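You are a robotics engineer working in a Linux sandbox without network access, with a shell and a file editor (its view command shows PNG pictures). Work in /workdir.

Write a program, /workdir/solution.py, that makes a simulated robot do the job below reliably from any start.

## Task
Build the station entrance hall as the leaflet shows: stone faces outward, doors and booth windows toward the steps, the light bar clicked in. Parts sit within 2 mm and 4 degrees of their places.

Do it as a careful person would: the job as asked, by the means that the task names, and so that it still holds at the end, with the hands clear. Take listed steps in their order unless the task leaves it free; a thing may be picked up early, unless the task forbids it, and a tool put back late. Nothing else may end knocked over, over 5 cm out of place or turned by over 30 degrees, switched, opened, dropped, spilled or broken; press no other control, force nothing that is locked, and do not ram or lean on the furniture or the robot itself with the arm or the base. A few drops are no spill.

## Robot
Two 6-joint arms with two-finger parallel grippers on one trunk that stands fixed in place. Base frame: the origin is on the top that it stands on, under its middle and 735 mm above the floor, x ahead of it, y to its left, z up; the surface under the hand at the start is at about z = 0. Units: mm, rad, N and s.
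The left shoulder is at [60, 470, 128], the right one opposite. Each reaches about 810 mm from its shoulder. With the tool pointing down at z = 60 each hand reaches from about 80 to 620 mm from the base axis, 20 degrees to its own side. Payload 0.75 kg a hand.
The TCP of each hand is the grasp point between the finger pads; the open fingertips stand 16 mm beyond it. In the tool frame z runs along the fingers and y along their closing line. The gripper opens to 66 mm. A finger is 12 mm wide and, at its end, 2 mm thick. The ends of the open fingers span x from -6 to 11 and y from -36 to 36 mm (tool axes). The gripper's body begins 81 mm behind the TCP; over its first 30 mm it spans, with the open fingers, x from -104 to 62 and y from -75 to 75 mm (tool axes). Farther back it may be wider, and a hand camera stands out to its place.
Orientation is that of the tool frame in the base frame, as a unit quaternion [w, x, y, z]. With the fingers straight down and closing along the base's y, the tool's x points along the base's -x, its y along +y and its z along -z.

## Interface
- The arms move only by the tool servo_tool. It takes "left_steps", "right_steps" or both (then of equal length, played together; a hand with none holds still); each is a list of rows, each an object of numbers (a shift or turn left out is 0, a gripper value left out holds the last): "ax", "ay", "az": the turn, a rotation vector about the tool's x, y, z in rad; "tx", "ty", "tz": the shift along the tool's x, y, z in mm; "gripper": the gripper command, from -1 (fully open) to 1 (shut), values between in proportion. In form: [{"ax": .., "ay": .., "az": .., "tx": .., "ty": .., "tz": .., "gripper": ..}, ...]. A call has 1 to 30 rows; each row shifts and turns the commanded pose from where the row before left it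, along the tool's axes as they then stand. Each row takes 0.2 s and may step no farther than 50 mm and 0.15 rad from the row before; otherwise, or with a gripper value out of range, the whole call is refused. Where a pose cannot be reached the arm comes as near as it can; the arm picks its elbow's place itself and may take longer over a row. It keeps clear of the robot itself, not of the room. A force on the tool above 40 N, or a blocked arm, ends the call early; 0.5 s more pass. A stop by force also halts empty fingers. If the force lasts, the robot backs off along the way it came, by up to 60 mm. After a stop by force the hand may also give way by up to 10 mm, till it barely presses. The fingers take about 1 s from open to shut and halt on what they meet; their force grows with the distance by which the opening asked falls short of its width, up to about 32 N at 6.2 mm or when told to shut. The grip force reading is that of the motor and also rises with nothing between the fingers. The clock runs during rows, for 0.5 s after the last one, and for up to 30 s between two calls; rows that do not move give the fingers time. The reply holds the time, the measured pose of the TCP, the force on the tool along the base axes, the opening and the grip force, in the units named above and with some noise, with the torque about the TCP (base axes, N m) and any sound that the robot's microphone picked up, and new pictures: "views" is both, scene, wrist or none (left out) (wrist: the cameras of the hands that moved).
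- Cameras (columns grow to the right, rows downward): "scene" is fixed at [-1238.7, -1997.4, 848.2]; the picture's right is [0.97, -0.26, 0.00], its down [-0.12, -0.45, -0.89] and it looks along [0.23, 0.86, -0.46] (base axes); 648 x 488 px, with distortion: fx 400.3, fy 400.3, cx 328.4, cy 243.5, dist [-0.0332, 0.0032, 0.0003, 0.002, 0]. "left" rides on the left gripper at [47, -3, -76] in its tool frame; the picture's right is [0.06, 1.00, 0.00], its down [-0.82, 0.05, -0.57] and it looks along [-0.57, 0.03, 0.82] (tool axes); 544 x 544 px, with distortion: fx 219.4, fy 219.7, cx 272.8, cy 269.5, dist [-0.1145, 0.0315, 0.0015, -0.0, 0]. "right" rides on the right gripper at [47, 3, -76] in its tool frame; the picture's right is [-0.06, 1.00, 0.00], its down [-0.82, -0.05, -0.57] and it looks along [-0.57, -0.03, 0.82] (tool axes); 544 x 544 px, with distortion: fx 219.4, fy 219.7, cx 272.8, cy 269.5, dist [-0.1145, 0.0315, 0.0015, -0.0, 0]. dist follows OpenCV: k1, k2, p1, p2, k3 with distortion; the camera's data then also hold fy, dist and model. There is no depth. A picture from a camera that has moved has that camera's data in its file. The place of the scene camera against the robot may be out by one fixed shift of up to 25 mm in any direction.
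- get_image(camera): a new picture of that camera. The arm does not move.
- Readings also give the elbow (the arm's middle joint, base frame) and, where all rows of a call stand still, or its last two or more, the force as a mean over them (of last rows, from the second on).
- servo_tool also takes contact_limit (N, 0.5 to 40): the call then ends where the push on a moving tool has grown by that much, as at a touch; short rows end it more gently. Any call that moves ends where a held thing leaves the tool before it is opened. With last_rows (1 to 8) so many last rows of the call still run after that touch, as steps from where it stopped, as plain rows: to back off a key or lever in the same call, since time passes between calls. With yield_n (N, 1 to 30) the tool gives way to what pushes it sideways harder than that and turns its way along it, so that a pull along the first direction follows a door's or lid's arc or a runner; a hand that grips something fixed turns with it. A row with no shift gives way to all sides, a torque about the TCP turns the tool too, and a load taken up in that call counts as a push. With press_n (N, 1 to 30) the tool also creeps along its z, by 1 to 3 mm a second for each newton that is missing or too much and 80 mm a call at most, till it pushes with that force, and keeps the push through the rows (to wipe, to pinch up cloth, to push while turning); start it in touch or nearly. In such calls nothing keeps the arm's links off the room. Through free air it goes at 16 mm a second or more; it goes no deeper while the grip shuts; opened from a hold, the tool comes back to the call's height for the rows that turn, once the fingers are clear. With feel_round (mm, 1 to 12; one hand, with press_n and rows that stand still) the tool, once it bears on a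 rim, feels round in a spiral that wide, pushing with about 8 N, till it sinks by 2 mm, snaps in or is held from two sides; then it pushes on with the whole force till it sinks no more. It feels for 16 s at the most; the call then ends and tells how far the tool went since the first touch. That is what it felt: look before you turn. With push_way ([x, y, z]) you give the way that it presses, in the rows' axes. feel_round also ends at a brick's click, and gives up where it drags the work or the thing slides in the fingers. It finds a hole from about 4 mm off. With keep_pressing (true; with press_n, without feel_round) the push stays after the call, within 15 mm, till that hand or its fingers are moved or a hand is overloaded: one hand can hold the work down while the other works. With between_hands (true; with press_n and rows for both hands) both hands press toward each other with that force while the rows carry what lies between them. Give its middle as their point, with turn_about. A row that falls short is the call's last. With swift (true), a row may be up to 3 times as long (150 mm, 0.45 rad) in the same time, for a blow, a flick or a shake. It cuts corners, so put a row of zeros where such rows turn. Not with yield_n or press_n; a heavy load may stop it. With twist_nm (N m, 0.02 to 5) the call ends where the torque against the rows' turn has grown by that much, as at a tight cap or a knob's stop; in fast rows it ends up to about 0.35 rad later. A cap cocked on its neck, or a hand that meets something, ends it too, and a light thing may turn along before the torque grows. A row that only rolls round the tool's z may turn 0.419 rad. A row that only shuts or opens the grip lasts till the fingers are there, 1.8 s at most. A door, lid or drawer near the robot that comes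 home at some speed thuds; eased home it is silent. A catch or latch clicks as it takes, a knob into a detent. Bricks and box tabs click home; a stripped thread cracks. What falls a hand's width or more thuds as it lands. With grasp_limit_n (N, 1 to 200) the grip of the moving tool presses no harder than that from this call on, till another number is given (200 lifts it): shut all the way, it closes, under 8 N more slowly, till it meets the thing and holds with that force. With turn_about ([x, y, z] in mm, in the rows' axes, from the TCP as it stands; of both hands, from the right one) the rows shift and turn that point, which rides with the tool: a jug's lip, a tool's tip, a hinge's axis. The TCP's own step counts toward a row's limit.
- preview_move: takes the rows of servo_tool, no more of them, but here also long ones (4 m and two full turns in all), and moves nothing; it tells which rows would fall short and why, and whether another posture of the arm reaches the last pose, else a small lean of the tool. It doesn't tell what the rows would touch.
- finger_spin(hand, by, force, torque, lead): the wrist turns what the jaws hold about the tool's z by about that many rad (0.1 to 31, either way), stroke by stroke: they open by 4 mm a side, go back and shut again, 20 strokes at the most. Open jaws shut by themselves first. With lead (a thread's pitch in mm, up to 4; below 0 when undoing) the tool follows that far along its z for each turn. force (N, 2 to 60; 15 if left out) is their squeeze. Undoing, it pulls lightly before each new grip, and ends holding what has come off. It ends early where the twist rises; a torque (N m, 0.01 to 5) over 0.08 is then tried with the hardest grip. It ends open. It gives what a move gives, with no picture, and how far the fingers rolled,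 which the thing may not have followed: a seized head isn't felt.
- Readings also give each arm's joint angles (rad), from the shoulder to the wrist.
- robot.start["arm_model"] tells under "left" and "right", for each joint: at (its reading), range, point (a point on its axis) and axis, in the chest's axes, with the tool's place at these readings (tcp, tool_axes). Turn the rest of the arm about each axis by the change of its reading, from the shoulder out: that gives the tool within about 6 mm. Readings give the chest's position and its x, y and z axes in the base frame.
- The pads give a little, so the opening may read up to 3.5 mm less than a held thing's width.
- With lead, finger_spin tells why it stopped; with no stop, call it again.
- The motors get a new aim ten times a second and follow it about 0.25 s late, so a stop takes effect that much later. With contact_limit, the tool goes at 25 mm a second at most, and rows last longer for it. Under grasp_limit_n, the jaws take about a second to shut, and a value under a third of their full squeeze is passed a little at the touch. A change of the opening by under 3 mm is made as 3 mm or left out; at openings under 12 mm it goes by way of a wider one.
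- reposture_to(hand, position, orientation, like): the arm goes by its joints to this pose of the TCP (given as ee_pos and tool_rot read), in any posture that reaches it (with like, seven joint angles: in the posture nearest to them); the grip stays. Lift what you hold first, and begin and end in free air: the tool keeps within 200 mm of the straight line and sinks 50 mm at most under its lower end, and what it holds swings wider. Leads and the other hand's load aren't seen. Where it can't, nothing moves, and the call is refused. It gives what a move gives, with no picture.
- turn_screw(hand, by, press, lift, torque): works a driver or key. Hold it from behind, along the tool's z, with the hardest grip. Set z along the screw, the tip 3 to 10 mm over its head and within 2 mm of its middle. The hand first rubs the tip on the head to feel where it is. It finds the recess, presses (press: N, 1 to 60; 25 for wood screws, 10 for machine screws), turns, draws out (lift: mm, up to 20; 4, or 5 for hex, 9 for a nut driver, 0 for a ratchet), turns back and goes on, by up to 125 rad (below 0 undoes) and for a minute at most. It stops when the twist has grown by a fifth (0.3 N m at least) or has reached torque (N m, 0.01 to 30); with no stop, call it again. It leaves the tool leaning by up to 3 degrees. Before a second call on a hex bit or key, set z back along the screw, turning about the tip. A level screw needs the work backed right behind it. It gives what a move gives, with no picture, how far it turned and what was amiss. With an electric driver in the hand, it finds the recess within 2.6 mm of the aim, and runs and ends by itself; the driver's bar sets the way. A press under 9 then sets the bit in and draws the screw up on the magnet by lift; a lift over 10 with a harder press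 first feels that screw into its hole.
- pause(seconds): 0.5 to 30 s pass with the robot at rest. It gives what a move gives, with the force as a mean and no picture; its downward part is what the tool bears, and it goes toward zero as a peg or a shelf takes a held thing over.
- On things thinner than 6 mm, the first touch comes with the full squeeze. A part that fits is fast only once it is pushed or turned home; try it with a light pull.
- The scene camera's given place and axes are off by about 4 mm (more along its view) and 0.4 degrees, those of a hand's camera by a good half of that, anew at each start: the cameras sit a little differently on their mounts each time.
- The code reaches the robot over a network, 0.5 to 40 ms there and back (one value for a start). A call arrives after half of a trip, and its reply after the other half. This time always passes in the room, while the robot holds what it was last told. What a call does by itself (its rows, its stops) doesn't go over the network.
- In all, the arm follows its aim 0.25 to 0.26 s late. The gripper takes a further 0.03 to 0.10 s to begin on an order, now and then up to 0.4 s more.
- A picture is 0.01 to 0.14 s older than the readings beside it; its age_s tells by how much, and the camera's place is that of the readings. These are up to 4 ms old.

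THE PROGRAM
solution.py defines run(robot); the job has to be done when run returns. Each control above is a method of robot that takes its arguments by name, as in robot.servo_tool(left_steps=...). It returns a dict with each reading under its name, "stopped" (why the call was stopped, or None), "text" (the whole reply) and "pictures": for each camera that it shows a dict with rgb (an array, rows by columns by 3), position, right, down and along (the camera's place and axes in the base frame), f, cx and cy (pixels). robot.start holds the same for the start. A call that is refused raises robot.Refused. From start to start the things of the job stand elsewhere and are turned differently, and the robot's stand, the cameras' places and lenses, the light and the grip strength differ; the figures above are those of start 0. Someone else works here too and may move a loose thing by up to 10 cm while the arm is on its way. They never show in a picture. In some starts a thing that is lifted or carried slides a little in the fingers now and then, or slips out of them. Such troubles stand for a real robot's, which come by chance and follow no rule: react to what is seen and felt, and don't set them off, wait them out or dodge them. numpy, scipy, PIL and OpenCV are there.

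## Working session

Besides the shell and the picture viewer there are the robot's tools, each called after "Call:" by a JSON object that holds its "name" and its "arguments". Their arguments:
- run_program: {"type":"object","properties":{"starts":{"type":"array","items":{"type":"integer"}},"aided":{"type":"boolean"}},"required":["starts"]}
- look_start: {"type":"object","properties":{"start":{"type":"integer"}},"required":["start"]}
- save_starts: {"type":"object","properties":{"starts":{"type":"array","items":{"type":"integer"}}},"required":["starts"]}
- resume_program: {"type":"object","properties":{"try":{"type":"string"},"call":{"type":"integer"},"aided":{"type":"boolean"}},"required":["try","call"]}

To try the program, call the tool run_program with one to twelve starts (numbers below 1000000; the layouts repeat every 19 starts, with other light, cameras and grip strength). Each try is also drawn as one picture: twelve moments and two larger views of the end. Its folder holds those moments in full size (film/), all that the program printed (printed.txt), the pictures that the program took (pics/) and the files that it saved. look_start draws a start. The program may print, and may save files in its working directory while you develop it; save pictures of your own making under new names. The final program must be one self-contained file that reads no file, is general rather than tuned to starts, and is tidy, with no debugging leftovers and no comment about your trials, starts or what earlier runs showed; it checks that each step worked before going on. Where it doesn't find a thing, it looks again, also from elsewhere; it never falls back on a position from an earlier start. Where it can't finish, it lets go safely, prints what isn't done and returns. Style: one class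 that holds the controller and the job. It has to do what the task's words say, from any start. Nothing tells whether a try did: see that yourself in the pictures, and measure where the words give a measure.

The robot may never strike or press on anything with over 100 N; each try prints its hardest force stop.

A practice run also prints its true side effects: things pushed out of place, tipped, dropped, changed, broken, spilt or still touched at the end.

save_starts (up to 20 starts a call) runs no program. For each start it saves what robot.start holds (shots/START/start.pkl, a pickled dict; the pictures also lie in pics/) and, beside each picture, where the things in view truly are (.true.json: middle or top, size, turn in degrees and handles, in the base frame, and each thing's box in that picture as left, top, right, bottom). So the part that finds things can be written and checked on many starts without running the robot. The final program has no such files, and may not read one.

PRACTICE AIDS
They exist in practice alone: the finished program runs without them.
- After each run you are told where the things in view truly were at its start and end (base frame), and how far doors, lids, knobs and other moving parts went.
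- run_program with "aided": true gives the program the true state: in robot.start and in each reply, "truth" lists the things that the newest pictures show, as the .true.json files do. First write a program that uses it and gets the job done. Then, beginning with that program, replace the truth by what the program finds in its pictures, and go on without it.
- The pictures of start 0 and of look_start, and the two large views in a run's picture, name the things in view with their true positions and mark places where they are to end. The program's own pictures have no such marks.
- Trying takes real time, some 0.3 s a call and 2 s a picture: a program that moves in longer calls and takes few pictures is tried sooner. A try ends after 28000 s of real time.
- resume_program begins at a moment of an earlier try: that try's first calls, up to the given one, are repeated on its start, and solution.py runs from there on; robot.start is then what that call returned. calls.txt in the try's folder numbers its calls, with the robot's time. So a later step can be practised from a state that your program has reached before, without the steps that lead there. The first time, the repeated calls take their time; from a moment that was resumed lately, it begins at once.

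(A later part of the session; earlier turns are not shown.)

```bash
cd /workdir && cat src/i_handle.py
```

```text
    # ---- choosing a grip

    def way_in(self, arm, T, grip):
        """The readings from above down to a grip on a part at T, or None."""
        G = T @ inverse(grip.hold)
        if not points_down(G):
            return None
        up = Z - G[2, 1] * G[:3, 1]
        path = [self.readings_for(arm, shifted(G, up * height)) for height in (0, 13, 26, HOVER)]
        return None if any(q is None for q in path) else path[::-1]

    def access(self, arm, thing, T, grip, later=None):
        """What it costs to have the hand at a grip on the thing at T; infinite where it can't be.

        With later, the parts are taken to stand as they do in that list.
        """
        path = self.way_in(arm, T, grip)
        if path is None:
            return np.inf
        limbs = [self.limbs(arm, q, grip.opening) for q in path]
        fingers, rest = (np.array([cloud(bodies[k]) for bodies in limbs]) for k in (slice(1, 3), slice(0, 4, 3)))
        obstacles = self.obstacles(arm, thing, later)
        low = [b for b in obstacles if carry(b.T, b.shape.box)[:, 2].max() < PLATE_TOP + 3 and not hasattr(b, 'done')]
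        if clearance(fingers[-1:], low)[0] < 0.8:
            return np.inf
        beside = clearance(fingers, [b for b in obstacles if all(b is not floor for floor in low)]).min()
        above = clearance(rest, obstacles).min() if beside > 2 else 0
        stretch, roll = max(0.7 - path[0][2], 0), abs(T[2, :3] @ grip.hold[1, :3])
        return 6 / beside + 20 / above + 4 * stretch + 3 * roll if above > 5 else np.inf

    def spare_places(self, thing, rest, later=None):
        """Poses with the rotation rest, turned about z, in which a thing would stand free on the floor."""
        form = thing.shape
        spots = np.mgrid[130:461:22.0, -560:101:22.0, 0:1].reshape(3, -1).T
        spots[:, 2] = self.floor(spots)
        obstacles = [b for b in self.scenery + self.things + (later or [])
                     if b is not thing and b.shape is not ROOM[0] and b.shape is not MAT_BOARD]
        poses = np.array([shifted(frame(spot, R), -R @ form.middle)
                          for R in (spin(Z * yaw) @ rest for yaw in np.arange(0, 360, 30) * DEG) for spot in spots])
        poses = self.grounded(form, poses)
        outlines = form.probes[::len(form.probes) // 60 + 1]
        clouds = outlines @ poses[:, :3, :3].transpose(0, 2, 1) + poses[:, None, :3, 3]
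        floors = np.concatenate([self.floor(clouds + 8 * v) for v in (X, -X, Y, -Y)], 1)
        room = clearance(clouds, obstacles, 45.0) * (np.ptp(floors, axis=1) == 0)
        faint = (floors[:, 0] == 0) * ('wall' in form.name or form is COLUMN)  # these hardly show against the table
        order = np.argsort(nearness(poses[:, :3, 3], (220, -230, 0)) / 8 - room + 60 * faint
                           + self.random.uniform(0, 12, len(room)))
        return poses[order[room[order] > 14]]

    def tipped(self, form, T, grip):
        """An upright pose, tipped a little if that lets the hand stand steeper; a squat part rights itself from it."""
        G = T @ inverse(grip.hold)
        pitch = np.arcsin(np.cross(Z, G[:3, 2]) @ G[:3, 1])
        if abs(pitch) < 30 * DEG or T[2, 2] < 0.9 or form.high[2] > 45:
            return T
        return self.grounded(form, spun(T[None], np.sign(pitch) * 12 * DEG * G[None, :3, 1], form))[0]

    def handy(self, thing, T, later=None):
        """Whether one of the hands has an easy grip on the thing at T."""
        return any(grip.cost + self.access(arm, thing, T, grip, later) < EASY
                   for arm in self.arms for grip in grips_of(thing.shape) if grip.cost < EASY - 1)

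    def plans(self, thing, goals, later=None):
        """Ways to bring a thing to one of the goals, or else nearer: arm, grip, pose, and whether it is a goal.

        With later, its turn is still to come, and it is only brought to where it can be had among these parts.
        """
        grips, ends, starts = grips_of(thing.shape), {}, {}

        def end(grip):
            if id(grip) not in ends:
                costs = [(self.access(self.right, thing, T, grip, later), T) for T in goals]
                ends[id(grip)] = min(costs, key=lambda pair: pair[0])
            return ends[id(grip)]

        def start(arm, grip):
            if (arm.name, id(grip)) not in starts:
                starts[arm.name, id(grip)] = self.access(arm, thing, thing.T, grip)
            return starts[arm.name, id(grip)]

        def ranked(costed, lot):
            found = ((cost + grip.cost, grip) for cost, grip in costed if cost < np.inf)
            while batch := sorted(islice(found, lot), key=lambda pair: pair[0]):
                yield from (grip for _, grip in batch)

        fine = [grip for grip in grips if grip.cost < 4]
        for grip in ranked(((start(self.right, g) + end(g)[0], g) for g in fine
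                            if not later and start(self.right, g) < np.inf), 16):
            yield self.right, grip, end(grip)[1], True
            starts['right', id(grip)] = np.inf
        sides = [thing.T[:3, :3]] + rests_of(thing.shape) if thing.T[2, 2] < 0.9 else []
        if nearness(thing.T[:3, 3], self.deposits) < 15:
            sides = sides[::-1]
        for choosy, rest in product((True, False), [UPRIGHT] + sides):
            facing = [grip for grip in grips if points_down(frame(R=rest) @ inverse(grip.hold))]
            nexts = ([g for g in facing if g.cost < 4 and points_down(inverse(g.hold))] if rest[2, 2] < 0.5
                     else list(islice(ranked(((end(g)[0], g) for g in fine), 24), 8)))
            places = self.spare_places(thing, rest, later)
            for arm in self.arms:
                self.park(self.other(arm))
                placeless = 0
                for grip in ranked(((start(arm, g), g) for g in facing), 10):
                    pairs = ((T, self.tipped(thing.shape, T, grip)) for T in places)
                    for T, drop in islice((pair for pair in pairs if self.way_in(arm, pair[1], grip)), 120):
                        if self.access(arm, thing, drop, grip) < EASY and (
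                                not choosy or any(self.access(self.right, thing, T, g, later) < 2 for g in nexts)):
                            yield arm, grip, drop, False
                            starts[arm.name, id(grip)] = np.inf
                            break
                    else:
                        placeless += 1
                        if placeless == 10:
                            break

    # ---- handling

    def check_grip(self, arm):
        if arm.opening < 0.55 * arm.width:
            raise Trouble(f'the {arm.held.shape.name} has left the fingers')

    def bring(self, arm, T, step=10, **options):
        """Takes the held part straight to T; returns why the robot stopped early, if it did."""
        stopped = self.glide(arm, T @ inverse(arm.hold), step, **options)
        self.check_grip(arm)
        return stopped

    def settle(self, arm, T, bounds):
        """Leads the empty hand to T till it rests within one of these bounds in turn; False if it never does."""
        for bound in bounds:
            self.glide(arm, T, 10, rest=1)
            if arm.force[2] > BUMP:
                self.back_off(arm)
                raise Trouble('a finger has met something')
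            if np.linalg.norm(offset(self.tool(arm), T)[:3]) < bound:
                return True
        return False

    def sight_grip(self, arm, thing, grip, trust):
        """Looks at a thing that is about to be taken; returns the tool's pose for the grip."""
        view, level, was, share = self.snap(arm), thing.T[2, 2] > 0.9999, thing.T, thing.share
        self.refine([view], thing, trust * tightness((2, 2, 0.7), (0.05, 0.05, 2) if level else 2.5))
        if thing.share < (max(share - 0.1, 0.5) if np.linalg.norm(offset(thing.T, was)[:3]) > 4.5 else 0.22):
            raise Trouble(f'the {thing.shape.name} is no longer where it was')
        return thing.T @ inverse(grip.hold)

    def grasp(self, arm, thing, grip):
        """Shuts the fingers on a thing; False if the hand finds no way to it."""
        path = self.way_in(arm, thing.T, grip)
        self.park(self.other(arm))
        if abs(arm.opening - grip.opening) > 0.5:
            self.grip(arm, grip.opening)
        if not self.travel(arm, path[0], path[1:]):
            return False
        G = self.sight_grip(arm, thing, grip, 1)
        for height, bounds in ((27, (2, 2.5, 3, 3.5)), (13, (3, 4))):
            self.settle(arm, shifted(G, (Z - G[2, 1] * G[:3, 1]) * height), bounds)
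        G = self.sight_grip(arm, thing, grip, 4)
        if not self.settle(arm, G, (1.3, 1.3, 1.6, 2, 2.5, 3, 3.5, 4)):
            raise Trouble(f'the hand does not come to rest at the {thing.shape.name}')
        for sink in (1.5, 2.5, 3.5) * (thing.shape is BAR):  # so flat a part is taken as deep as the floor allows
            if offset(self.tool(arm), G)[2] > -0.4:
                self.glide(arm, shifted(G, -Z * sink), 3, rest=1, touching=True)
        hold = inverse(self.tool(arm)) @ thing.T
        self.grip(arm, 0, grasp_limit_n=SQUEEZES.get(thing.shape.name, 200))
        if not -6 < arm.opening - grip.width < 2.5 or arm.opening < 2:
            raise Trouble(f'the fingers did not get hold of the {thing.shape.name}')
        arm.held, arm.hold, arm.width, arm.grip = thing, squared(hold, grip), arm.opening, grip
        arm.seen, arm.origin = inverse(self.eye(arm)) @ arm.hold, thing.T
        return True

    def slide(self, arm):
        """How far the held part is from where the pads should have it."""
        return np.linalg.norm(carry(arm.hold @ inverse(arm.grip.hold), PAD_MIDDLE) - PAD_MIDDLE)

    def sights(self, views, learn=True):
        """These views, set against the plate and the placed parts, whose poses are measured anew."""
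        placed = [thing for thing in self.things if thing.done]
        for thing in placed:
            thing.prior, thing.info = thing.place, SOCKET_SLACK if thing.base is self.plate else STOREY_SLACK
        fit(views, [self.plate] + placed, self.scenery + self.things)
        for thing in placed:
            thing.info = None
            thing.doubted |= thing.shape.high[2] > 90 and thing.count > 20 and thing.share < 0.38
        for view in views:
            if learn and view.count > 50 and view.share > 0.55:
                self.learn(view)
            view.prior, view.info = view.T, np.linalg.inv(view.spread + 0.2 * MODEL_NOISE)
        return views

    def gauge(self, thing, views, close, wide):
        """Measures a thing: close to where it should be, or else within the wide spread; returns the views."""
        form, others = thing.shape, self.scenery + [other for other in self.things if other is not thing]

        def attempt(T, info):
            trial = body(form, T, info, views=[Record(**vars(view)) for view in views])
            trial.lines = fit(trial.views, [trial], others)
            return trial

        def vary(parents, scale):
            return jittered(parents, np.linalg.inv(wide) * (0.4 * scale) ** 2, self.random)

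        for view in views:
            digest(view, others)
        tries, T = [attempt(thing.T, close), attempt(thing.T, wide)], thing.T
        for _ in range(4 if len(views) > 1 else 0):
            last, T = T, evolve(vary(np.tile(T, (800, 1, 1)), 3.5),
                                lambda poses, thin: evidence(views, form, poses, thin)[0], vary, 8)
            tries.append(attempt(T, close))
            if np.linalg.norm(offset(T, last)[:3]) < 8 or tries[0].share > 0.7:
                break
        gains, areas = evidence(views, form, np.array([trial.T for trial in tries]))
        self.trials = tries, gains / (areas.mean() + 1)
        merits = [trial.share for trial in tries] + 0.12 * gains / (areas.mean() + 1)
        merits[0] += 0.06 if len(views) > 1 else 0.2
        best = tries[merits.argmax()]
        thing.T, thing.share = best.T, best.share
        return best.views

    def play(self, arm, info):
        """The covariance of the held part's pose, from the tightness of its pinch in the tool's axes."""
        T = self.tool(arm)
        pads = lever(carry(T, PAD_MIDDLE), arm.held.T) @ np.kron(np.eye(2), T[:3, :3])
        return pads @ np.linalg.inv(info) @ pads.T

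    def gauge_held(self, arm, arms, touching=False):
        """Measures how a part lies between the pads, where it can slide and pivot; False if it doesn't show."""
        thing, views = arm.held, self.sights([self.snap(each) for each in arms], not touching)
        thing.T = views[0].T @ inverse(self.eye(arm)) @ squared(self.eye(arm) @ arm.seen, arm.grip)
        camera = lever(views[0].T[:3, 3], thing.T)
        camera = camera @ np.linalg.inv(views[0].info) @ camera.T
        views = self.gauge(thing, views, *(np.linalg.inv(self.play(arm, info) + camera) for info in (FIRM, SLID)))
        if thing.share > 0.3:
            arm.hold, arm.seen = inverse(self.tool(arm)) @ thing.T, inverse(views[0].T) @ thing.T
        thing.T = self.tool(arm) @ arm.hold
        return thing.share > 0.3

    def watch(self, T):
        """Brings the left camera to where it tells most about the part in the right hand, once that is at T."""
        thing, spots = self.right.held, []
        others = self.scenery + [other for other in self.things if other is not thing]

        def insight(arm, q):
            line = outline(self.blank(arm, q), body(thing.shape, T), others)
            J = leverage(line, line.thing)
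            return J.T * line.span @ J

        known = np.linalg.inv(self.play(self.right, SLID)) + insight(self.right, self.right.q)
        weights = np.r_[1, 1, 0.3, 0, 0, thing.shape.high[0] ** 2]
        for q, _ in self.viewpoints(self.left, carry(T, thing.shape.middle * (1, 1, 0.5)),
                                    (230, 280, 340, 420), None, (35, 50, 65)):
            if self.room(self.left, [q])[0] > 28:
                spots.append((np.diag(np.linalg.inv(known + insight(self.left, q))) @ weights, q))
        for _, q in sorted(spots, key=lambda spot: spot[0])[:6]:
            if self.travel(self.left, q):
                return self.arms
        return [self.right]

    def carry_to(self, arm, T):
        q = self.readings_for(arm, T @ inverse(arm.hold))
        if q is None or not (self.travel(arm, q) or self.go_home(arm) and self.travel(arm, q)):
            raise Trouble(f'there is no clear way for the {arm.held.shape.name}')
        self.check_grip(arm)

    def release(self, arm):
        """Eases the arm, opens the fingers and draws them off upward."""
        self.send(arm, [arm.q + FRICTION_MIDDLE])
        self.grip(arm, arm.grip.opening)
        arm.held = None
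        self.glide(arm, shifted(self.tool(arm), Z * 30), 8)

    def set_down(self, arm, T):
        self.carry_to(arm, shifted(T, Z * 28))
        self.gauge_held(arm, [arm])
        self.bring(arm, shifted(T, Z * 5), rest=1)
        self.bring(arm, shifted(T, -Z * 2), 3, rest=1, touching=True)
        arm.held.T = self.grounded(arm.held.shape, arm.held.T[None])[0]
        self.deposits.append(arm.held.T[:3, 3])
        self.release(arm)

    def peck(self, arm, goal, depth, lead, shy):
        """Feels lightly for the seat with the held part; True once its foot is well past the rim.

        The aim leads the goal sideways by lead, which is adjusted to the miss. Coming up, the part draws back by shy.
        """
        for push in (1.5, 3.2, 4.6):
            self.bring(arm, shifted(goal, Z * (depth - push) + lead), rest=1, touching=True)
            miss = offset(arm.held.T, goal)[:3]
            if miss[2] < depth - 2.3:
                return True
            if arm.force[2] > 5.5 or (np.abs(miss[:2]).max() > 1.3 and miss[2] > depth - 0.7):
                break
        lead[:2] = np.clip(lead - 0.25 * miss, -1.5, 1.5)[:2]
        self.bring(arm, shifted(goal, Z * (depth + 3) + lead + shy))
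        return False

    def press(self, arm, forces):
        """Bears straight down with these forces in turn, till a snap is heard, and eases off; True after a snap."""
        start, (T, points, axes) = self.tool(arm), chain(arm.name, arm.q)
        J = jacobian(points, axes, T[:3, 3])
        give = -J[2] / STIFFNESS
        aim, heard = arm.q + FRICTION_MIDDLE + FRICTION_BAND * np.clip(give / 0.0003, -1, 1), []
        for force in forces:
            stopped = self.send(arm, [aim + give * force], rest=2)
            heard.append('snap' in self.reply['text'] or 'click' in self.reply['text'])
            if stopped or any(heard[:-1]):
                break
            aim = aim - 0.6 * np.linalg.solve(J, offset(self.tool(arm), start) * (1, 1, 0, 1, 1, 1))
        self.send(arm, [arm.q + FRICTION_MIDDLE + 0.5 * give], rest=1)
        return any(heard)

    def seat(self, step, base, place):
        """Sets the part in the right hand into its place on the base, shy of a close neighbour, and lets it go."""
        arm, thing = self.right, self.right.held
        thing.base, thing.place, clicked = base, place, step.form is not BAR

        def goal(height=0):
            return shifted(base.T @ inverse(base.place) @ place, Z * height)

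        def home(aside, above):
            miss = misfit(step.form, thing.T, goal())
            return clicked and thing.share > 0.3 and miss[0] < aside and miss[1] < above and miss[2] < 4

        def check():
            if not self.gauge_held(arm, arms) or self.slide(arm) > MOST_SLIDE:
                raise Trouble(f'the {step.form.name} does not sit well in the fingers')

        entries = [shifted(goal(step.depth + 22), base.T[:3, 1] * aside) for aside in (0, -9, 9)]
        shafts = [np.vstack([carry(T, thing.shape.probes) + Z * up for up in (-16, 30, 75)]) for T in entries]
        entry = entries[clearance(np.array(shafts), self.obstacles(arm), 5.0).argmax()]
        self.carry_to(arm, entry)
        arms = self.watch(goal(step.depth + 4))
        check()
        self.bring(arm, shifted(entry, -Z * 16))
        lead, shy = 0.6 * inward(arm.name, goal()), offset(entry, entries[0])[:3] / 8
        for aside in PECKS:
            self.bring(arm, shifted(goal(step.depth + 4), shy), rest=1)
            check()
            aside = aside + shy * max(-aside @ shy, 0) / 2.5
            if any(self.peck(arm, shifted(goal(), aside), step.depth, lead, shy) for _ in range(2)):
                self.bring(arm, goal(), 3, touching=True)
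                clicked |= self.press(arm, [4] if clicked else range(4, 34, 4))
                self.gauge_held(arm, arms, True)
                if home(3, 3):
                    break
                self.bring(arm, shifted(thing.T, Z * max(step.depth + 3 - offset(thing.T, goal())[2], 3)))
        else:
            raise Trouble(f'the {step.form.name} does not go into its place')
        if base is not self.plate and step.form is not DOME or step.form is FRAME:
            self.centre(arm, arms)
        self.release(arm)
        thing.T = goal()
        views = self.gauge(thing, self.sights([self.snap(each) for each in arms]), tightness(0.7, 0.7), tightness(3, 4))
        if step.form is BOOTH and marks(views, thing)[0] < -0.5:
            thing.T, thing.front = thing.T @ HALF_TURN, 3
        if not home(2.5, 2.2):
            raise Trouble(f'the {step.form.name} has not stayed in its place')
        thing.done, thing.doubted = step, False

    def verify(self, thing):
        """Looks again at a wall or column that no longer shows in its place; a knocked one counts as loose."""
        step, thing.done, thing.doubted, thing.T = thing.done, False, False, thing.place
        self.gauge(thing, self.sights(self.close_views(thing)), SOCKET_SLACK, tightness(2, (12, 12, 2)))
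        aside, above, tilt = misfit(thing.shape, thing.T, thing.place)
        if thing.share < 0.35 or aside > 3 or above > 3 or tilt > 4:
            raise Trouble(f'the {step.form.name} has been knocked')
        thing.done = step

    def centre(self, arm, arms):
        """The upper storeys sway on the walls and columns: leads them back over the plate by the held part."""
        thing = arm.held
        for _ in range(4):
            if misfit(thing.shape, thing.T, thing.place)[0] < 0.8:
                break
            self.bring(arm, shifted(thing.place, Z * offset(thing.T, thing.place)[2]), rest=1)
            self.gauge_held(arm, arms, True)
```

```bash
cd /workdir && cat src/d_vision.py src/d_vision2.py
```

```text
# -------------------------------------------------------------------- vision

COLUMNS = 544
LIGHTS = ((0.35, 0.75), (0.55, 1), (0.9, 1.05))  # on upright and on level faces: dim, usual, bright
HUE_LEAST, HUE_LOW, HUE_RAMP = eval(os.environ.get('HUE', '0.2, 0.1, 0.3'))
ZOOM, ZMAX, FREE = eval(os.environ.get('ZOOM', '170, 2.2, True'))
SPAN = 8.0  # so many pixels along an edge count as one measurement


def project(lens, points):
    """The pixels of points given in the camera's frame."""
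    fx, fy, cx, cy, k1, k2, p1, p2 = lens
    z = np.maximum(points[..., 2], 1e-3)
    x, y = points[..., 0] / z, points[..., 1] / z
    r = np.minimum(x * x + y * y, 9)
    g = 1 + r * (k1 + k2 * r)
    return np.stack([fx * (x * g + 2 * p1 * x * y + p2 * (r + 2 * x * x)) + cx,
                     fy * (y * g + p1 * (r + 2 * y * y) + 2 * p2 * x * y) + cy], -1)


def rays_of(lens, pixels):
    rays = np.concatenate([(pixels - lens[2:4]) / lens[:2], np.ones_like(pixels[..., :1])], -1)
    for _ in range(20):
        rays[..., :2] -= 0.9 * (project(lens, rays) - pixels) / lens[:2]
    return rays / np.linalg.norm(rays, axis=-1, keepdims=True)


def pick(image, pixels):
    pixels = pixels.astype(np.float32)
    return cv2.remap(image, pixels[..., 0], pixels[..., 1], cv2.INTER_CUBIC,
                     borderMode=cv2.BORDER_REPLICATE).astype(np.float32)


def outline(view, thing, others):
    """The edge points of a body that should show in a view, with their expected contrast."""
    s, M = thing.shape, inverse(view.T) @ thing.T
    P = carry(M, s.points)
    front1, front2 = (((n @ M[:3, :3].T) * P).sum(1) < 0 for n in (s.n1, s.n2))
    uv = project(view.lens, P)
    k = np.flatnonzero(((front1 != front2) | (front1 & ((s.n1 * s.n2).sum(1) < 0.8))) & (P[:, 2] > 10)
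                       & (uv.min(1) > 5) & (uv[:, 0] < COLUMNS - 6) & (uv[:, 1] < 440))
    P, uv, along = P[k], uv[k], s.along[k] @ M[:3, :3].T
    tangent = (project(view.lens, P + 0.1 * along) - uv) / 0.1
    length = np.linalg.norm(tangent, axis=1) + 1e-9
    normal = tangent[:, ::-1] * (-1, 1) / length[:, None]
    side = np.cross(P, along)
    side /= np.linalg.norm(side, axis=1, keepdims=True) + 1e-9
    rate = ((project(view.lens, P + 0.2 * side) - uv) * normal).sum(1, keepdims=True) / 0.2 + 1e-9
    probes = np.vstack([P + side / rate * d for d in (-1, 1, 0, -4, 4)])
    distance = np.linalg.norm(probes, axis=1)
    rays = probes / distance[:, None] @ view.T[:3, :3].T
    hit = cast([thing] + [b for b in others if b is not thing], view.T[:3, 3], rays)
    veiled = cast(view.screens, view.T[:3, 3], rays)[0] < hit[0]
    hit[2][veiled & (hit[1] != 0)] = HIDDEN
    reach, who, stuff, distance, slant, veiled = (
        a.reshape(5, -1) for a in (*hit[:3], distance, -(rays * hit[3]).sum(1), veiled))
    between = np.abs(carry(inverse(view.screens[0].T) @ view.T, P)[:, 1]) < getattr(view, 'jaws', 0)
    dim, usual, bright = (shade(hit[2], hit[3], light).reshape(5, len(k), 3) for light in LIGHTS)
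    contrast = usual[1] - usual[0]
    ok = ((reach[2] > distance[2] - 0.6) & (between | ~veiled.any(0)) & (who[:2] == 0).any(0)
          & ((who[:2] != 0).any(0) | (slant[:2] > 0.2).all(0)) & (length > 0.2) & (np.abs(contrast).max(1) > 12)
          & ((who[:2] == 0) | (reach[:2] > distance[2] - 1.5)).all(0))
    extremes = np.where((stuff[0] == stuff[1])[:, None], contrast, [dim[1] - bright[0], bright[1] - dim[0]])
    extremes *= (stuff[:2] > HIDDEN).all(0)[:, None]
    extremes *= ~(between & (stuff[0] == stuff[1]) & FREE)[:, None]
    zoom = np.clip(ZOOM / P[:, 2:], 1, ZMAX)
    normal, rate = normal * zoom, rate / zoom
    hue = np.diff(tone(COLOURS)[stuff[:2], :2], axis=0)[0] * (stuff[:2] != ANY).all(0)[:, None]
    return Record(view=view, thing=thing, index=k[ok], points=s.points[k[ok]], uv=uv[ok],
                  normal=normal[ok], extremes=extremes[:, ok], hue=hue[ok], gain=(side * rate)[ok], depth=P[ok, 2],
                  span=np.minimum(length[ok], SPAN) / SPAN)


def find_edges(line, reach, count=4):
    """Adds to an outline the offsets and strengths of the edges found across it."""
    steps = np.arange(-reach - 1.5, reach + 1.6, 0.5)
    across = line.uv[:, None] + steps[:, None] * line.normal[:, None]
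    tangent = line.normal[:, None, ::-1] * (1, -1)
    profile = sum(pick(line.view.image, across + s * tangent) for s in (-1, 0, 1)) / 3
    light = (np.maximum(profile, 0) / 255) ** 2.2
    after, before = light[:, 3:] + light[:, 2:-1], light[:, 1:-2] + light[:, :-3]
    expected = (np.einsum('nkc,enc->enk', after - before, line.extremes) >= 0).any(0)
    slope = np.linalg.norm(after - before, axis=2) * expected
    a, b, c = slope[:, :-2], slope[:, 1:-1], slope[:, 2:]
    strength = b * 58 * ((after + before).mean(2)[:, 1:-1] / 4 + 0.004) ** -0.545
    strength *= (b > a) & (b >= c) & (strength > 5)
    hues = np.pad(np.einsum('nkc,nc->nk', tone(np.maximum(profile, 0))[..., :2], line.hue), ((0, 0), (2, 2)), 'edge')
    size, turn = (line.hue ** 2).sum(1, keepdims=True), (hues[:, 9:] + hues[:, 8:-1] - hues[:, 1:-8] - hues[:, :-9]) / 2
    strength *= np.where(size > HUE_LEAST ** 2, np.clip((turn / (size + 1e-6) - HUE_LOW) / HUE_RAMP, 0, 1), 1)
    place = steps[2:-3] + 0.25 + 0.25 * np.clip((a - c) / np.minimum(a - 2 * b + c, -1e-6), -2, 2)
    best = np.argsort(-strength, 1)[:, :count]
    line.offsets = np.take_along_axis(place, best, 1)
    line.strengths = np.minimum(np.abs(np.take_along_axis(strength, best, 1)), 60) ** 1.5
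    return line


def agreement(line, M, sigma):
    """Each outline point's miss in pixels and its weight, with the body at M in the camera."""
    P = carry(M, line.points)
    miss = line.offsets - ((line.gain * P).sum(1) * line.depth / P[:, 2])[:, None]
    weight = line.strengths * np.exp(-0.5 * (miss / sigma) ** 2)
    total = weight.sum(1)
    return (weight * miss).sum(1) / (total + 1e-9), total / (total + 40)


def leverage(line, item):
    """How far a nudge of the line's body, or of its view, moves each point across the outline."""
    P, g = carry(line.thing.T, line.points), line.gain @ line.view.T[:3, :3].T
    return np.c_[g, np.cross(P - item.T[:3, 3], g)] * (1 if item is line.thing else -1)


def fit(views, things, others):
    """Moves the views, and the things that are free, till outlines and pictures agree.

    The search across the outlines begins as wide as the poses are in doubt and then narrows. Each view
    and thing gets the count of its measurements, the share of them that were found, and its covariance.
    """
    free = [item for item in views + things if item.info is not None]
    slot = {id(item): slice(6 * i, 6 * i + 6) for i, item in enumerate(free)}
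    world = list({id(b): b for b in things + others}.values())
    for scale in (1, 0.4, 0.16, 0.06):
        lines = [line for view in views for thing in things for line in [outline(view, thing, world)] if len(line.uv)]
        for line in lines:
            line.free = [item for item in (line.thing, line.view) if item.info is not None]
            spread = sum(((J @ np.linalg.inv(item.info)) * J).sum(1).mean()
                         for item in line.free for J in [leverage(line, item)])
            line.sigma = scale * min(np.sqrt(spread), 7)
            find_edges(line, max(round(2 * line.sigma), 3))
        for shrink in (1, 0.75, 0.55):
            H, pull = np.zeros((6 * len(free),) * 2), np.zeros(6 * len(free))
            for item in free:
                H[slot[id(item)], slot[id(item)]] = item.info
                pull[slot[id(item)]] = item.info @ offset(item.prior, item.T)
            for line in lines:
                sigma = max(line.sigma, 1.3) * shrink
                line.miss, line.weight = agreement(line, inverse(line.view.T) @ line.thing.T, sigma)
                J = np.zeros((len(line.uv), len(pull)))
                for item in line.free:
                    J[:, slot[id(item)]] = leverage(line, item)
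                weighted = J.T * line.span * line.weight / sigma ** 2
                H += weighted @ J
                pull += weighted @ line.miss
            step = np.linalg.solve(H, pull)
            for item in free:
                item.T = nudge(item.T, step[slot[id(item)]])
        if all(line.sigma <= 1.3 for line in lines):
            break
    spread = np.linalg.inv(H)
    for item in views + things:
        own = [line for line in lines if item is line.thing or item is line.view]
        item.count = sum(line.span.sum() for line in own)
        item.share = sum(line.span @ line.weight for line in own) / max(item.count, 1)
        item.spread = spread[slot[id(item)], slot[id(item)]] if item.info is not None else None
    return lines

# Searching goes by colour: a pose scores where its pixels fit the part better than they fit
# what is known to stand there. Colours are binned by red/green, blue/green and brightness.

TONE_LOW, TONE_STEP, TONE_BINS = np.array([-0.9, -0.9, 2.5]), np.array([0.03, 0.03, 0.1]), (60, 42, 32)
STRANGE = 5.0
ROWS = 400
# What is known is rendered in cells of two by two pixels; CELLS holds each pixel's cell.
CELL_CENTRES = np.stack(np.meshgrid(np.arange(0.5, COLUMNS, 2), np.arange(0.5, ROWS, 2)), -1).reshape(-1, 2)
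CELLS = (np.arange(ROWS)[:, None] // 2 * (COLUMNS // 2) + np.arange(COLUMNS) // 2).ravel()


def tone(rgb):
    r, g, b = np.moveaxis(np.log(rgb + 4.0), -1, 0)
    return np.stack([r - g, b - g, (r + g + b) / 3], -1)


def greenest(rgb):
    """The colour of the greenest tenth of a picture."""
    pixels = cv2.resize(rgb[:ROWS], None, fx=1 / 8, fy=1 / 8, interpolation=cv2.INTER_AREA).reshape(-1, 3)
    return np.median(pixels[np.argsort(tone(pixels)[:, 0])[len(pixels) // 30:len(pixels) // 7]], 0)


def facing(normal_z):
    return (normal_z > 0.25).astype(int) + (normal_z > 0.7)


def oddness_table():
    """How odd each binned colour is for each stuff, on an upright, a sloping and a level face."""
    tones = TONE_LOW + (np.indices(TONE_BINS).reshape(3, -1).T + 0.5) * TONE_STEP
    table = np.zeros((len(COLOURS), 3, len(tones)), np.float32)
    for stuff, (level, shadow) in product(range(len(COLOURS)), enumerate((1, 0.45, 0))):
        usual = tone(COLOURS[stuff])
        hue = 0.035 + 0.03 * shadow + 0.13 * np.abs(usual[:2]).max() + 0.05 * max(4.5 - usual[2], 0)
        miss = tones - usual - shadow * np.array([0.01, -0.08, -0.66])
        miss /= np.c_[np.full((len(miss), 2), hue), np.where(miss[:, 2] < 0, 0.45, 0.2 + 0.15 * shadow)]
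        table[stuff, level] = np.minimum(2.5 * np.log1p((miss ** 2).sum(1) / 3) + 0.5 * shadow, STRANGE)
    table[ANY] = 1.5
    return table


ODDNESS = oddness_table()


def digest(view, bodies):
    """Renders the known bodies into a view and bins its colours, freed of their cast."""
    view.rays = (rays_of(view.lens, CELL_CENTRES) @ view.T[:3, :3].T).astype(np.float32)
    view.reach = np.full(len(view.rays), np.inf, np.float32)
    view.stuff, view.level = np.zeros((2, len(view.rays)), np.int8)
    paint(view, view.screens + bodies)
    tones = tone(view.image[:ROWS])
    plain = np.isin(view.stuff, (MAT, TABLE))
    tints = (tones[::2, ::2].reshape(-1, 3) - tone(COLOURS)[view.stuff])[plain]
    tints = tints[(np.abs(tints) < (0.2, 0.16, 0.6)).all(1)]
    tones -= np.median(tints, 0) + (0, 0, 0.02) if len(tints) > 2000 else 0
    view.bins = np.ravel_multi_index(np.moveaxis(((tones - TONE_LOW) / TONE_STEP).astype(int), -1, 0),
                                     TONE_BINS, 'clip').ravel().astype(np.int32)


def paint(view, bodies):
    reach, _, stuff, normal = cast(bodies, view.T[:3, 3], view.rays)
    k = reach < view.reach
    view.reach[k], view.stuff[k], view.level[k] = reach[k], stuff[k], facing(normal[k, 2])
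    view.odd = None


def sight(view, points):
    """The pixel's index for points in the camera's frame, and whether nothing known hides them."""
    u, v = np.moveaxis((project(view.lens.astype(np.float32), points) + 0.5).astype(int), -1, 0)
    inside = (points[..., 2] > 10) & (u >= 0) & (u < COLUMNS) & (v >= 0) & (v < ROWS)
    pixel = (v * COLUMNS + u) * inside
    distance = np.sqrt(np.einsum('...i,...i', points, points))
    return pixel, inside & (distance < view.reach[CELLS[pixel]] + 6), distance


def oddness(view):
    """How odd each pixel is for the known bodies at it or next to it, lit or in shadow."""
    if view.odd is None:
        view.odd, width = STRANGE, COLUMNS // 2
        for step in (0, -1, 1, -width, width):
            cell = np.clip(CELLS + step, 0, len(view.stuff) - 1)
            lit, shaded = (ODDNESS[view.stuff[cell], level, view.bins] for level in (view.level[cell], 0))
            view.odd = np.minimum(view.odd, np.minimum(lit, shaded + 0.5) + 0.5 * bool(step))
    return view.odd


def evidence(views, form, poses, thin=1):
    """For each pose of a shape, how much better it explains the views, and its area in them."""
    points, normals, stuffs, areas = (a[::thin] for a in vars(form.skin).values())
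    gain, area = np.zeros((2, len(poses)))
    level = facing(poses[:, 2, :3] @ normals.T)
    for view in views:
        M = (inverse(view.T) @ poses).astype(np.float32)
        middle = M[:, :3, :3] @ form.middle + M[:, :3, 3]
        k = np.flatnonzero((middle[:, 2] > 0) & (middle[:, 1] < middle[:, 2]) & ((middle ** 2).sum(1) < 520 ** 2))
        turn = M[k, :3, :3].transpose(0, 2, 1)
        P = points.astype(np.float32) @ turn + M[k, None, :3, 3]
        pixel, seen, distance = sight(view, P)
        slant = np.maximum(-np.einsum('...i,...i', P, normals.astype(np.float32) @ turn), 0) / distance
        weight = seen * slant * areas * thin * (view.lens[0] / np.maximum(distance, 100)) ** 2
        gain[k] += (weight * (oddness(view)[pixel] - ODDNESS[stuffs, level[k], view.bins[pixel]])).sum(1)
        area[k] += weight.sum(1)
    return gain, area


def promise(views, form, points):
    """How well the colours seen at each point speak for a shape there."""
    best = ODDNESS[np.unique(form.skin.stuffs)].min((0, 1))
    total, count = np.zeros((2, len(points)))
    for view in views:
        pixel, seen, distance = sight(view, carry(inverse(view.T), points).astype(np.float32))
        seen &= distance < 520
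        total += seen * (oddness(view)[pixel] - best[view.bins[pixel]] - 1)
        count += seen
    return np.maximum(total / (count + 1.5), 0)


def marks(views, thing):
    """Two votes on a part: that its front is where it is taken to be, and that it has red doors.

    The booth's front has the windows; a wall's stone face has light pediments over the upper windows.
    """
    if thing.shape is BOOTH:
        return np.subtract(*evidence(views, BOOTH, np.array([thing.T, thing.T @ HALF_TURN]))[0]) / 100, 0
    if 'wall' not in thing.shape.name:
        return 0, 0
    bays, votes = BAYS[np.abs(BAYS) < thing.shape.high[0]], np.zeros(2)
    spots = ((-3, 87.5), (3, 87.5), (-15.3, 87.5), (15.3, 87.5), (-4, 29), (4, 29))
    for view, side in product(views, (-1, 1)):
        M = inverse(view.T) @ thing.T
        P = carry(M, [[(x + dx, 3.2 * side, z) for dx, z in spots] for x in bays])
        _, seen, distance = sight(view, P)
        red, _, light = tone(pick(view.image, project(view.lens, P))).T
        weight = np.maximum(-side * P[:, 0] @ M[:3, 1] / distance[:, 0] - 0.3, 0)
        relief = light[:2].mean(0) - light[2:4].mean(0)
        votes += (-side * (weight * seen[:, :4].all(1)) @ np.clip(relief / 0.06 - 1, -1, 1),
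                  (weight * seen[:, 4:].all(1) * (np.abs(bays) < 40)) @ np.clip(red[4:].mean(0) / 0.2 - 1, -1, 1))
    return votes


def face_up(T):
    """A pose of the light bar, rolled about its length till its top is up."""
    across = np.cross(Z, T[:3, 0]) / (np.hypot(*T[:2, 0]) + 1e-9)
    R = np.c_[T[:3, 0], across, np.cross(T[:3, 0], across)]
    return frame(carry(T, BAR.middle) - R @ BAR.middle, R)


def lamps_up(views, T):
    """Whether amber lamps show on the upper face of a light bar that lies along T."""
    for view, dx, dy in product(views, (-2, 0, 2), (-2.5, 0, 2.5)):
        P = carry(inverse(view.T) @ face_up(T), [[(x + dx + aside, dy, 8) for x in LAMP_XS] for aside in (0, -7, 7)])
        blue = tone(pick(view.image, project(view.lens, P)))[..., 1]
        if (sight(view, P)[1].all(0) & (blue[0] < blue[1:].min(0) - 0.12)).sum() > 2:
            return True
    return False


def spun(poses, turns, form):
    """Poses turned about the shape's middle by rotation vectors in world axes."""
    result = poses.copy()
    result[:, :3, :3] = Rotation.from_rotvec(turns).as_matrix() @ poses[:, :3, :3]
    result[:, :3, 3] += (poses[:, :3, :3] - result[:, :3, :3]) @ form.middle
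    return result


def jittered(poses, spread, random):
    """Poses nudged at random with this covariance."""
    x = random.multivariate_normal(np.zeros(6), spread, len(poses))
    result = poses.copy()
    result[:, :3, :3] = Rotation.from_rotvec(x[:, 3:]).as_matrix() @ poses[:, :3, :3]
    result[:, :3, 3] += x[:, :3]
    return result


def evolve(poses, rate, vary, rounds=14, keep=24):
    """Improves poses by varying the best of them, by less and less; returns the best one."""
    scores = rate(poses, 5)
    poses = poses[np.argsort(-scores)[:keep * 6]]
    scores = rate(poses, 1)
    for scale in np.geomspace(1, 0.12, rounds):
        best = np.argsort(-scores)[:max(int(keep * scale), 5)]
        young = vary(poses[np.resize(best, 130)], scale)
        poses, scores = np.vstack([poses[best], young]), np.r_[scores[best], rate(young, 1)]
    return poses[scores.argmax()]
```

```bash
cd /workdir && cat src/j_job.py src/c_steps.py src/h_survey.py
```

```text
    # ---- the job

    def pending(self):
        return [step for step in STEPS if all(thing.done is not step for thing in self.things)]

    def step_for(self, form):
        return next(step for step in self.pending() if step.form is form)

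    def scene_at(self, form):
        """The other parts as they will stand when the turn of this shape has come."""
        index = [step is self.step_for(form) for step in STEPS].index(True)
        return ([body(step.form, self.plate.T @ site_of(step), done=step) for step in STEPS[:index]]
                + [thing for thing in self.things if any(thing.shape is step.form for step in STEPS[index + 1:])])

    def back_off(self, arm):
        """Draws the hand up out of a tight spot, as straight as the arm can."""
        T = self.tool(arm)
        cramped = nearness(T[:3, 3], SHOULDER[arm.name]) < 230
        for up, back in ((25, -8 * cramped), (25, 12), (25, -15), (12, 25)):
            goal = shifted(T, Z * up + inward(arm.name, T) * back)
            if self.straight(arm, T, goal, 8) is not None:
                self.glide(arm, goal, 8)
                break

    def recover(self):
        """After a trouble: puts down what is still held, and takes both hands out of the way."""
        for arm in self.arms:
            if arm.held is not None and arm.held.done:
                self.release(arm)
            if arm.held is not None and arm.opening < 0.55 * arm.width:
                arm.held.T, arm.held = self.landed(arm.held.shape, arm.held.T), None
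            if arm.held is None and arm.opening < 40:
                self.grip(arm, arm.opening + 2 * FINGER_GAP + 3)
            if self.room(arm, [arm.q])[0] < 10:
                self.back_off(arm)
        for arm in self.arms:
            if arm.held is not None:
                self.park(self.other(arm))
                places = (T for rest in [UPRIGHT] + rests_of(arm.held.shape) for T in self.spare_places(arm.held, rest)
                          if self.access(arm, arm.held, T, arm.grip) < EASY
                          and self.readings_for(arm, shifted(T, Z * 28) @ inverse(arm.hold)) is not None)
                self.set_down(arm, next(places, arm.origin) if self.go_home(arm) else arm.origin)
        self.park(self.left)

    def fetch(self, thing, early=False):
        """Takes up a part and returns its place; or sets it on a spare one, as always if early, and returns None."""
        form = thing.shape
        self.park(self.left)
        goals = turns_of(form, self.plate.T @ site_of(self.step_for(form)))
        for arm, grip, T, final in islice(self.plans(thing, goals, self.scene_at(form) if early else None), 200):
            if self.grasp(arm, thing, grip):
                if self.bring(arm, shifted(self.tool(arm) @ arm.hold, Z * HOVER)):
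                    self.release(arm)
                    raise Trouble(f'the {form.name} does not come up')
                if not final:
                    self.set_down(arm, T)
                return T if final else None
        if not early:
            self.reserve /= 2
            self.unblock(thing)
        raise Trouble(f'no grip was found for the {form.name}')

    def unblock(self, thing):
        """Sets aside the loose part that is most in the way of a grip on the thing."""
        near = []
        for other in self.things:
            distance = nearness(carry(thing.T, thing.shape.middle), cloud([other]))
            if other is not thing and not other.done and distance < 110:
                frees = self.handy(thing, thing.T, [third for third in self.things if third is not other])
                near.append((distance - 110 * frees, other))
        for _, other in sorted(near, key=lambda pair: pair[0])[:1]:
            found = other if other.racked else self.inspect(other)
            if found is not None:
                found.racked = False
                self.fetch(found, early=True)

    def make_way(self, form):
        """Brings out a part of the upper storeys if the walls would shut it in."""
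        if any(not self.handy(thing, thing.T, self.scene_at(form)) and self.handy(thing, thing.T)
               for thing in self.things if thing.shape is form):
            self.fetch(self.loose(form), early=True)

    def install(self):
        """Sets in the part for the first open step; False if it has only been brought nearer."""
        for thing in self.things:
            if thing.done and thing.doubted and any(step.form is FRAME for step in self.pending()):
                self.verify(thing)
        step = self.pending()[0]
        base = next(thing for thing in [self.plate] + self.things if thing.shape is step.base)
        place = self.fetch(self.loose(step.form))
        if place is not None:
            self.seat(step, base, place)
        self.reserve, self.standard, self.mirages = RESERVE, FAIR, {}
        return place is not None

    def straighten(self, bound):
        """Checks that the upper storeys stand over the plate; if not, leads them back by the roof and returns False."""
        views = [self.look(arm, self.plate.T[:3, 3] + Z * 80, (300, 340, 390), bearing * DEG, (40, 55))
                 for arm, bearings in ((self.left, (-90, -45)), (self.right, (-10, 40, 90))) for bearing in bearings]
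        self.sights([view for view in views if view is not None], False)
        storeys = [next(thing for thing in self.things if thing.shape is form) for form in (FRAME, ROOF, TURRET, DOME)]
        if max(np.linalg.norm(offset(thing.T, thing.place)[:2]) for thing in storeys) < bound:
            return True
        arm, roof = self.right, storeys[1]
        grips = [(grip.cost + self.access(arm, roof, roof.T, grip), grip) for grip in grips_of(ROOF) if grip.cost < 1]
        for cost, grip in sorted(grips, key=lambda pair: pair[0]):
            if cost < np.inf and self.grasp(arm, roof, grip):
                arms = self.watch(roof.T)
                self.gauge_held(arm, arms, True)
                self.centre(arm, arms)
                self.release(arm)
                break
        return False

    def persist(self, tries, task, *args):
        """Repeats a task while it runs into trouble or returns False, clearing up before each try."""
        for _ in range(tries):
            try:
                self.recover()
                if task(*args) is not False:
                    return True
            except (Trouble, ValueError, self.robot.Refused) as trouble:
                print(f'Setback: {trouble}.')
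        return False

    def build(self):
        if self.persist(3, self.set_up):
            for step in STEPS * 2:
                if site_of(step)[2, 3] > 0:
                    self.persist(1, self.make_way, step.form)
            for _ in STEPS * 2:
                if not self.pending() or not self.persist(12, self.install):
                    break
            if not self.pending() and not any(self.persist(2, self.straighten, bound) for bound in (1.1, 1.4, 1.8)):
                print('Not done: the upper storeys stand off the middle of the plate.')
        self.persist(3, self.park, self.right)
        for step in self.pending():
            print(f'Not done: the {step.form.name} is not in its place.')


def run(robot):
    Builder(robot).build()


# ----------------------------------------------------------- grips and steps

FINGER_GAP, HOVER = 6.0, 40.0
ASKEW = 35 * DEG  # a small part turns this far into fingers that have no room to meet it squarely
UPRIGHT, SIDES = np.eye(3), [spin(v * np.pi / 2) for v in (X, Y, -X, -Y)]
PAD = np.mgrid[-3:8.1:1.5, 0:1, 3.5:16:1.5].reshape(3, -1).T
PAD_MIDDLE = np.array([2.5, 0, 11])
# Where a part may be pinched: point, closing axes, width, the tips' reach past the point, cost.
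PINCHES = {
    'bench': [((0, 0, 10), [X], 35, 3.5, 0), ((0, 0, 5.5), [Y], 14, 3.5, 4)],
    'booth': [((0, 0, 30), [X], 32, 6, 0), ((0, 0, 30), [Y], 20, 6, 0.5),
              ((0, 0, 16), [X], 30, 5, 2), ((0, 0, 16), [Y], 18, 5, 2)],
    'window wall': [((0, 0, 84), [Y], 7, 7, 0)],
    'door wall': [((0, 0, 84), [Y], 7, 7, 0)],
    'side wall': [((0, 0, 84), [Y], 7, 7, 0), ((0, 0, 70), [X], 46, 3, 4)],
    'column': [((0, 0, 86), [X, Y], 12, 6, 0), ((0, 0, 60), [spin(Z * k * 45 * DEG) @ X for k in range(4)], 12, 6, 4)],
    'ceiling frame': [((0, -14, 12), [Y], 16, 6, 0)],
    'light bar': [((x, 0, 5), [Y], 13, 3, abs(x) / 14) for x in (0, -58, 58)],
    'roof': [((0, 0, 38), [X, Y], 32, 6, 0)],
    'turret': [((0, 0, 30), [X, Y], 28, 6, 0), ((0, 0, 17), [X, Y], 24, 6, 0.5)],
    'dome': [((0, 0, 8), [spin(Z * k * 15 * DEG) @ X for k in range(12)], 24, 4, 0),
             ((0, 0, 8.4), [spin(Z * k * 30 * DEG) @ (0.8, 0, 0.6) for k in range(12)], 27.5, 4, 1)]}


def grips_of(form):
    """The ways to hold a part, the handiest first; hold is the part's pose in the tool's frame."""
    if hasattr(form, 'grips'):
        return form.grips
    grips = []
    for point, axes, width, reach, cost in PINCHES[form.name]:
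        pads = np.vstack([PAD + Y * side * (width / 2 - 1.5) for side in (-1, 1)])
        for axis, pitch, side, less in product(axes, np.arange(-180, 180, 10) * DEG, (1, -1), (0, 2.5, 5)):
            along = spin(axis * pitch) @ (axis * axis[2] - Z) / np.sqrt(1 - axis[2] ** 2)
            R = np.c_[np.cross(side * axis, along), side * axis, along]
            G = frame(point - R @ (2.5, 0, 16 - reach + less), R)
            if (gap(form, carry(G, pads)) < 0).sum() < 12:
                continue
            turnable = max(form.high) < 45 and axis is Y and abs(pitch) < 0.4
            for askew in (0, -1, 1)[:1 + 2 * turnable]:
                H, opening = upright(0, 0, 0, askew * ASKEW) @ G, min(width + 2 * FINGER_GAP + 14 * abs(askew), 66)
                palm, *fingers = (gap(form, cloud([b])).min() for b in hand_bodies(H, opening))
                if palm > 6 and min(fingers) > 2:
                    awkward = 3 * min(abs(pitch), 1) ** 2 + 0.6 * less + 6 * abs(askew)
                    grips.append(Record(hold=inverse(H), point=np.array(point), axis=side * axis, width=width,
                                        opening=opening, cost=cost + awkward))
    form.grips = sorted(grips, key=lambda grip: grip.cost)
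    return form.grips


def rests_of(form):
    """The rotations in which a part stands firm, other than upright."""
    sizes = np.abs(SIDES) @ (form.high - form.low)
    return [R for R, size in zip(SIDES, sizes) if size[2] < 3 * size.min()]


def points_down(G):
    """Whether a tool comes from high enough, with its jaws level enough, to work on the table."""
    return G[2, 2] < -0.45 and abs(G[2, 1]) < 0.5


def squared(hold, grip):
    """A part's pose in the tool's frame once the flat pads have centred and squared it."""
    R = spin(np.cross(hold[:3, :3] @ grip.axis, Y)) @ hold[:3, :3]
    return frame(carry(hold, grip.point) * (1, 0, 1) - R @ grip.point, R)


def step(form, base, x, y, z, yaw=0, depth=SOCKET_DEPTH):
    """A part's place on the part below it; it enters its seat by depth."""
    return Record(form=form, base=base, place=upright(x, y, z, yaw * DEG), depth=depth)


STEPS = ([step(BENCH, PLATE, x, 18, -5) for x in (44.1, -44.1)]
         + [step(BOOTH, PLATE, 0, 30, -5), step(WINDOW_WALL, PLATE, 0, 50.1, -5, 180),
            step(SIDE_WALL, PLATE, -80.3, 18, -5, -90), step(SIDE_WALL, PLATE, 80.3, 18, -5, 90),
            step(DOOR_WALL, PLATE, 0, -14.2, -5)]
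         + [step(COLUMN, PLATE, x, -48.3, -5) for x in COLUMN_XS[::-1]]
         + [step(FRAME, PLATE, 0, 0, 95, depth=6), step(BAR, FRAME, 0, 19, 6.6, depth=10.7),
            step(ROOF, FRAME, 0, 0, 17.3, depth=4.7), step(TURRET, ROOF, 0, 0, 38.3, depth=5.5),
            step(DOME, TURRET, 0, 0, 36.4, depth=6.6)])


def site_of(step):
    """A step's place in the plate's frame."""
    below = [other for other in STEPS if other.form is step.base]
    return site_of(below[0]) @ step.place if below else step.place


def turns_of(form, T):
    return [T @ upright(0, 0, 0, 2 * np.pi * k / form.turns) for k in range(form.turns)]


def misfit(form, T, goal):
    """How far a part's foot is beside its goal at most, how far above it, and its tilt in degrees."""
    foot = form.box[::2] * (1, 1, 0) * (form is not DOME)
    way = carry(T, foot) - carry(goal, foot)
    return np.abs(way @ goal[:3, :2]).max(), way[:, 2].max(), np.arccos(min(T[:3, 2] @ goal[:3, 2], 1)) / DEG

    # ---- looking

    def other(self, arm):
        return self.left if arm is self.right else self.right

    def go_home(self, arm):
        home = self.readings_for(arm, HOMES[arm.name])
        return np.abs(home - arm.q).max() < 0.1 or self.travel(arm, home)

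    def park(self, arm):
        if not self.go_home(arm):
            raise Trouble(f'the {arm.name} arm has no clear way back')

    def look(self, arm, target, distances, bearing=None, slants=(0, 20, 40), apart=(), blockers=()):
        """A view of the target from a free place that is apart from others, or None."""
        self.park(self.other(arm))
        for q, place in self.viewpoints(arm, target, distances, bearing, slants):
            sightline = (target - place) / np.linalg.norm(target - place)
            hidden = cast(blockers, place, sightline[None])[0][0] < sightline @ (target - place)
            if not hidden and nearness(place, apart) > 90 and self.room(arm, [q])[0] > 12 and self.travel(arm, q):
                view = self.snap(arm)
                if self.plate is not None:
                    self.register(view)
                return view
        return None

    def calibrate(self, arm, need):
        """Looks at the plate from several sides, till the arm's errors are known."""
        looks = CALIBRATION_LOOKS[arm.name]
        for tries, (bearing, slant, distance) in enumerate(looks * 2):
            if tries >= len(looks) and sum(fix[0] is arm for fix in self.fixes) >= need:
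                break
            distances = distance + 35 * (tries >= len(looks)) + np.array([0, 40, 90])
            view = self.look(arm, self.plate.T[:3, 3], distances, bearing * DEG, (slant, slant + 15))
            self.views += [view] * (view is not None)
        if sum(fix[0] is arm for fix in self.fixes) < need:
            raise Trouble(f'the {arm.name} camera cannot be set against the plate')

    def set_up(self):
        """Finds the plate, calibrates both arms on it, and finds the parts."""
        for x, y in PLATE_LOOKS:
            view = self.look(self.right, np.array([x, y, 0]), (380, 340), 0) if self.plate is None else None
            if view is not None:
                self.find_plate(view)
        if self.plate is None:
            raise Trouble('the base plate is not in sight')
        self.calibrate(self.right, 6)
        self.survey(self.right, 0)
        self.calibrate(self.left, 3)
        for thing in [thing for thing in self.things if thing.merit < 0.6]:
            self.inspect(thing)
        if self.missing():
            self.survey(self.left, 0)
        self.keep_out = []

    def missing(self):
        """The shapes of the parts that are not accounted for, the largest first."""
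        forms = [s.form for s in STEPS]
        for thing in self.things:
            del forms[[form is thing.shape for form in forms].index(True)]
        return sorted(forms, key=lambda form: -form.skin.areas.sum())

    def survey(self, arm, turn):
        """Looks over an arm's side of the table, and takes in the missing parts that show."""
        for x, y, bearing in SURVEYS[arm.name]:
            view = self.look(arm, np.array([x, y, 0]), (280, 320, 370), (bearing + turn) * DEG)
            self.views += [view] * (view is not None)
        self.take_in(self.views)

    def take_in(self, views):
        for view in views:
            digest(view, self.scenery + self.things)
        for least in (SURE, self.standard):
            for form in self.missing():
                thing = self.locate(views, form, least, None, self.mirages.get(form.name, []))
                if thing is not None:
                    self.things.append(thing)
                    for view in views:
                        paint(view, [thing])

    def forget(self, thing):
        self.things = [other for other in self.things if other is not thing]

    def close_views(self, thing):
        """Two views of a part from close by: low ones of a tall part, and one at the booth's front or back."""
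        form, views, tall = thing.shape, [], abs(thing.T[2, 2]) * thing.shape.high[2] > 60
        middle = carry(thing.T, form.middle)
        distances = np.array([130, 170, 220]) + 0.6 * max(form.high) + 40 * tall
        arms = sorted(self.arms, key=lambda arm: nearness(middle, SHOULDER[arm.name]) - 120 * (arm is self.right))
        for arm, slants in ((arms[0], (40, 20, 0) if tall or form is BOOTH else (10, 30, -15)),
                            (arms[0], (30, -20, 10, 50) if tall else (-15, 10, 30, 50)), (arms[1], (30, 10, 50))):
            if len(views) < 2:
                face = thing.T[:3, 1] * np.sign(thing.T[:3, 1] @ (middle - SHOULDER[arm.name]))
                bearing = np.arctan2(face[1], face[0]) if form is BOOTH and not views else None
                view = self.look(arm, middle, distances, bearing, slants, [v.T[:3, 3] for v in views],
                                 [other for other in self.things if other is not thing])
                views += [view] * (view is not None)
        return views

    def inspect(self, thing):
        """Looks at a loose part from close by; returns it as it is found now, or None."""
        form, views = thing.shape, self.close_views(thing)
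        self.forget(thing)
        for view in views:
            digest(view, self.scenery + self.things)
        found = self.locate(views, form, self.standard - 0.1 * (thing.merit > 0.55), thing.T) if views else None
        if found is None and views:
            found = self.locate(views, form, self.standard)
        if found is None:
            self.mirages.setdefault(form.name, []).append(carry(thing.T, form.middle))
        else:
            if found.T[:3, 1] @ thing.T[:3, 1] < -0.9 and ('wall' in form.name or found.front < thing.front):
                found.T = found.T @ HALF_TURN
            found.front = max(found.front, thing.front)
            self.things.append(found)
        return found

    def loose(self, form):
        """A loose part of this shape, just seen from close by; the table is searched for it if need be."""
        searches = [(arm, turn) for turn in (0, 50, -50) for arm in self.arms]
        while True:
            for _ in range(3):
                things = [thing for thing in self.things if thing.shape is form and not thing.done]
                if things:
                    thing = min(things, key=lambda t: (t.racked, nearness(t.T[:3, 3], self.plate.T[:3, 3])))
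                    thing = thing if thing.racked else self.inspect(thing)
                    if thing is not None:
                        thing.racked = False
                        return thing
            if not searches:
                self.mirages, self.standard = {}, max(self.standard - 0.05, 0.3)
                raise Trouble(f'the {form.name} is not in sight')
            arm, turn = searches.pop(0)
            self.views = self.views[-8:] * (len(searches) < 5)
            self.survey(arm, turn)
```

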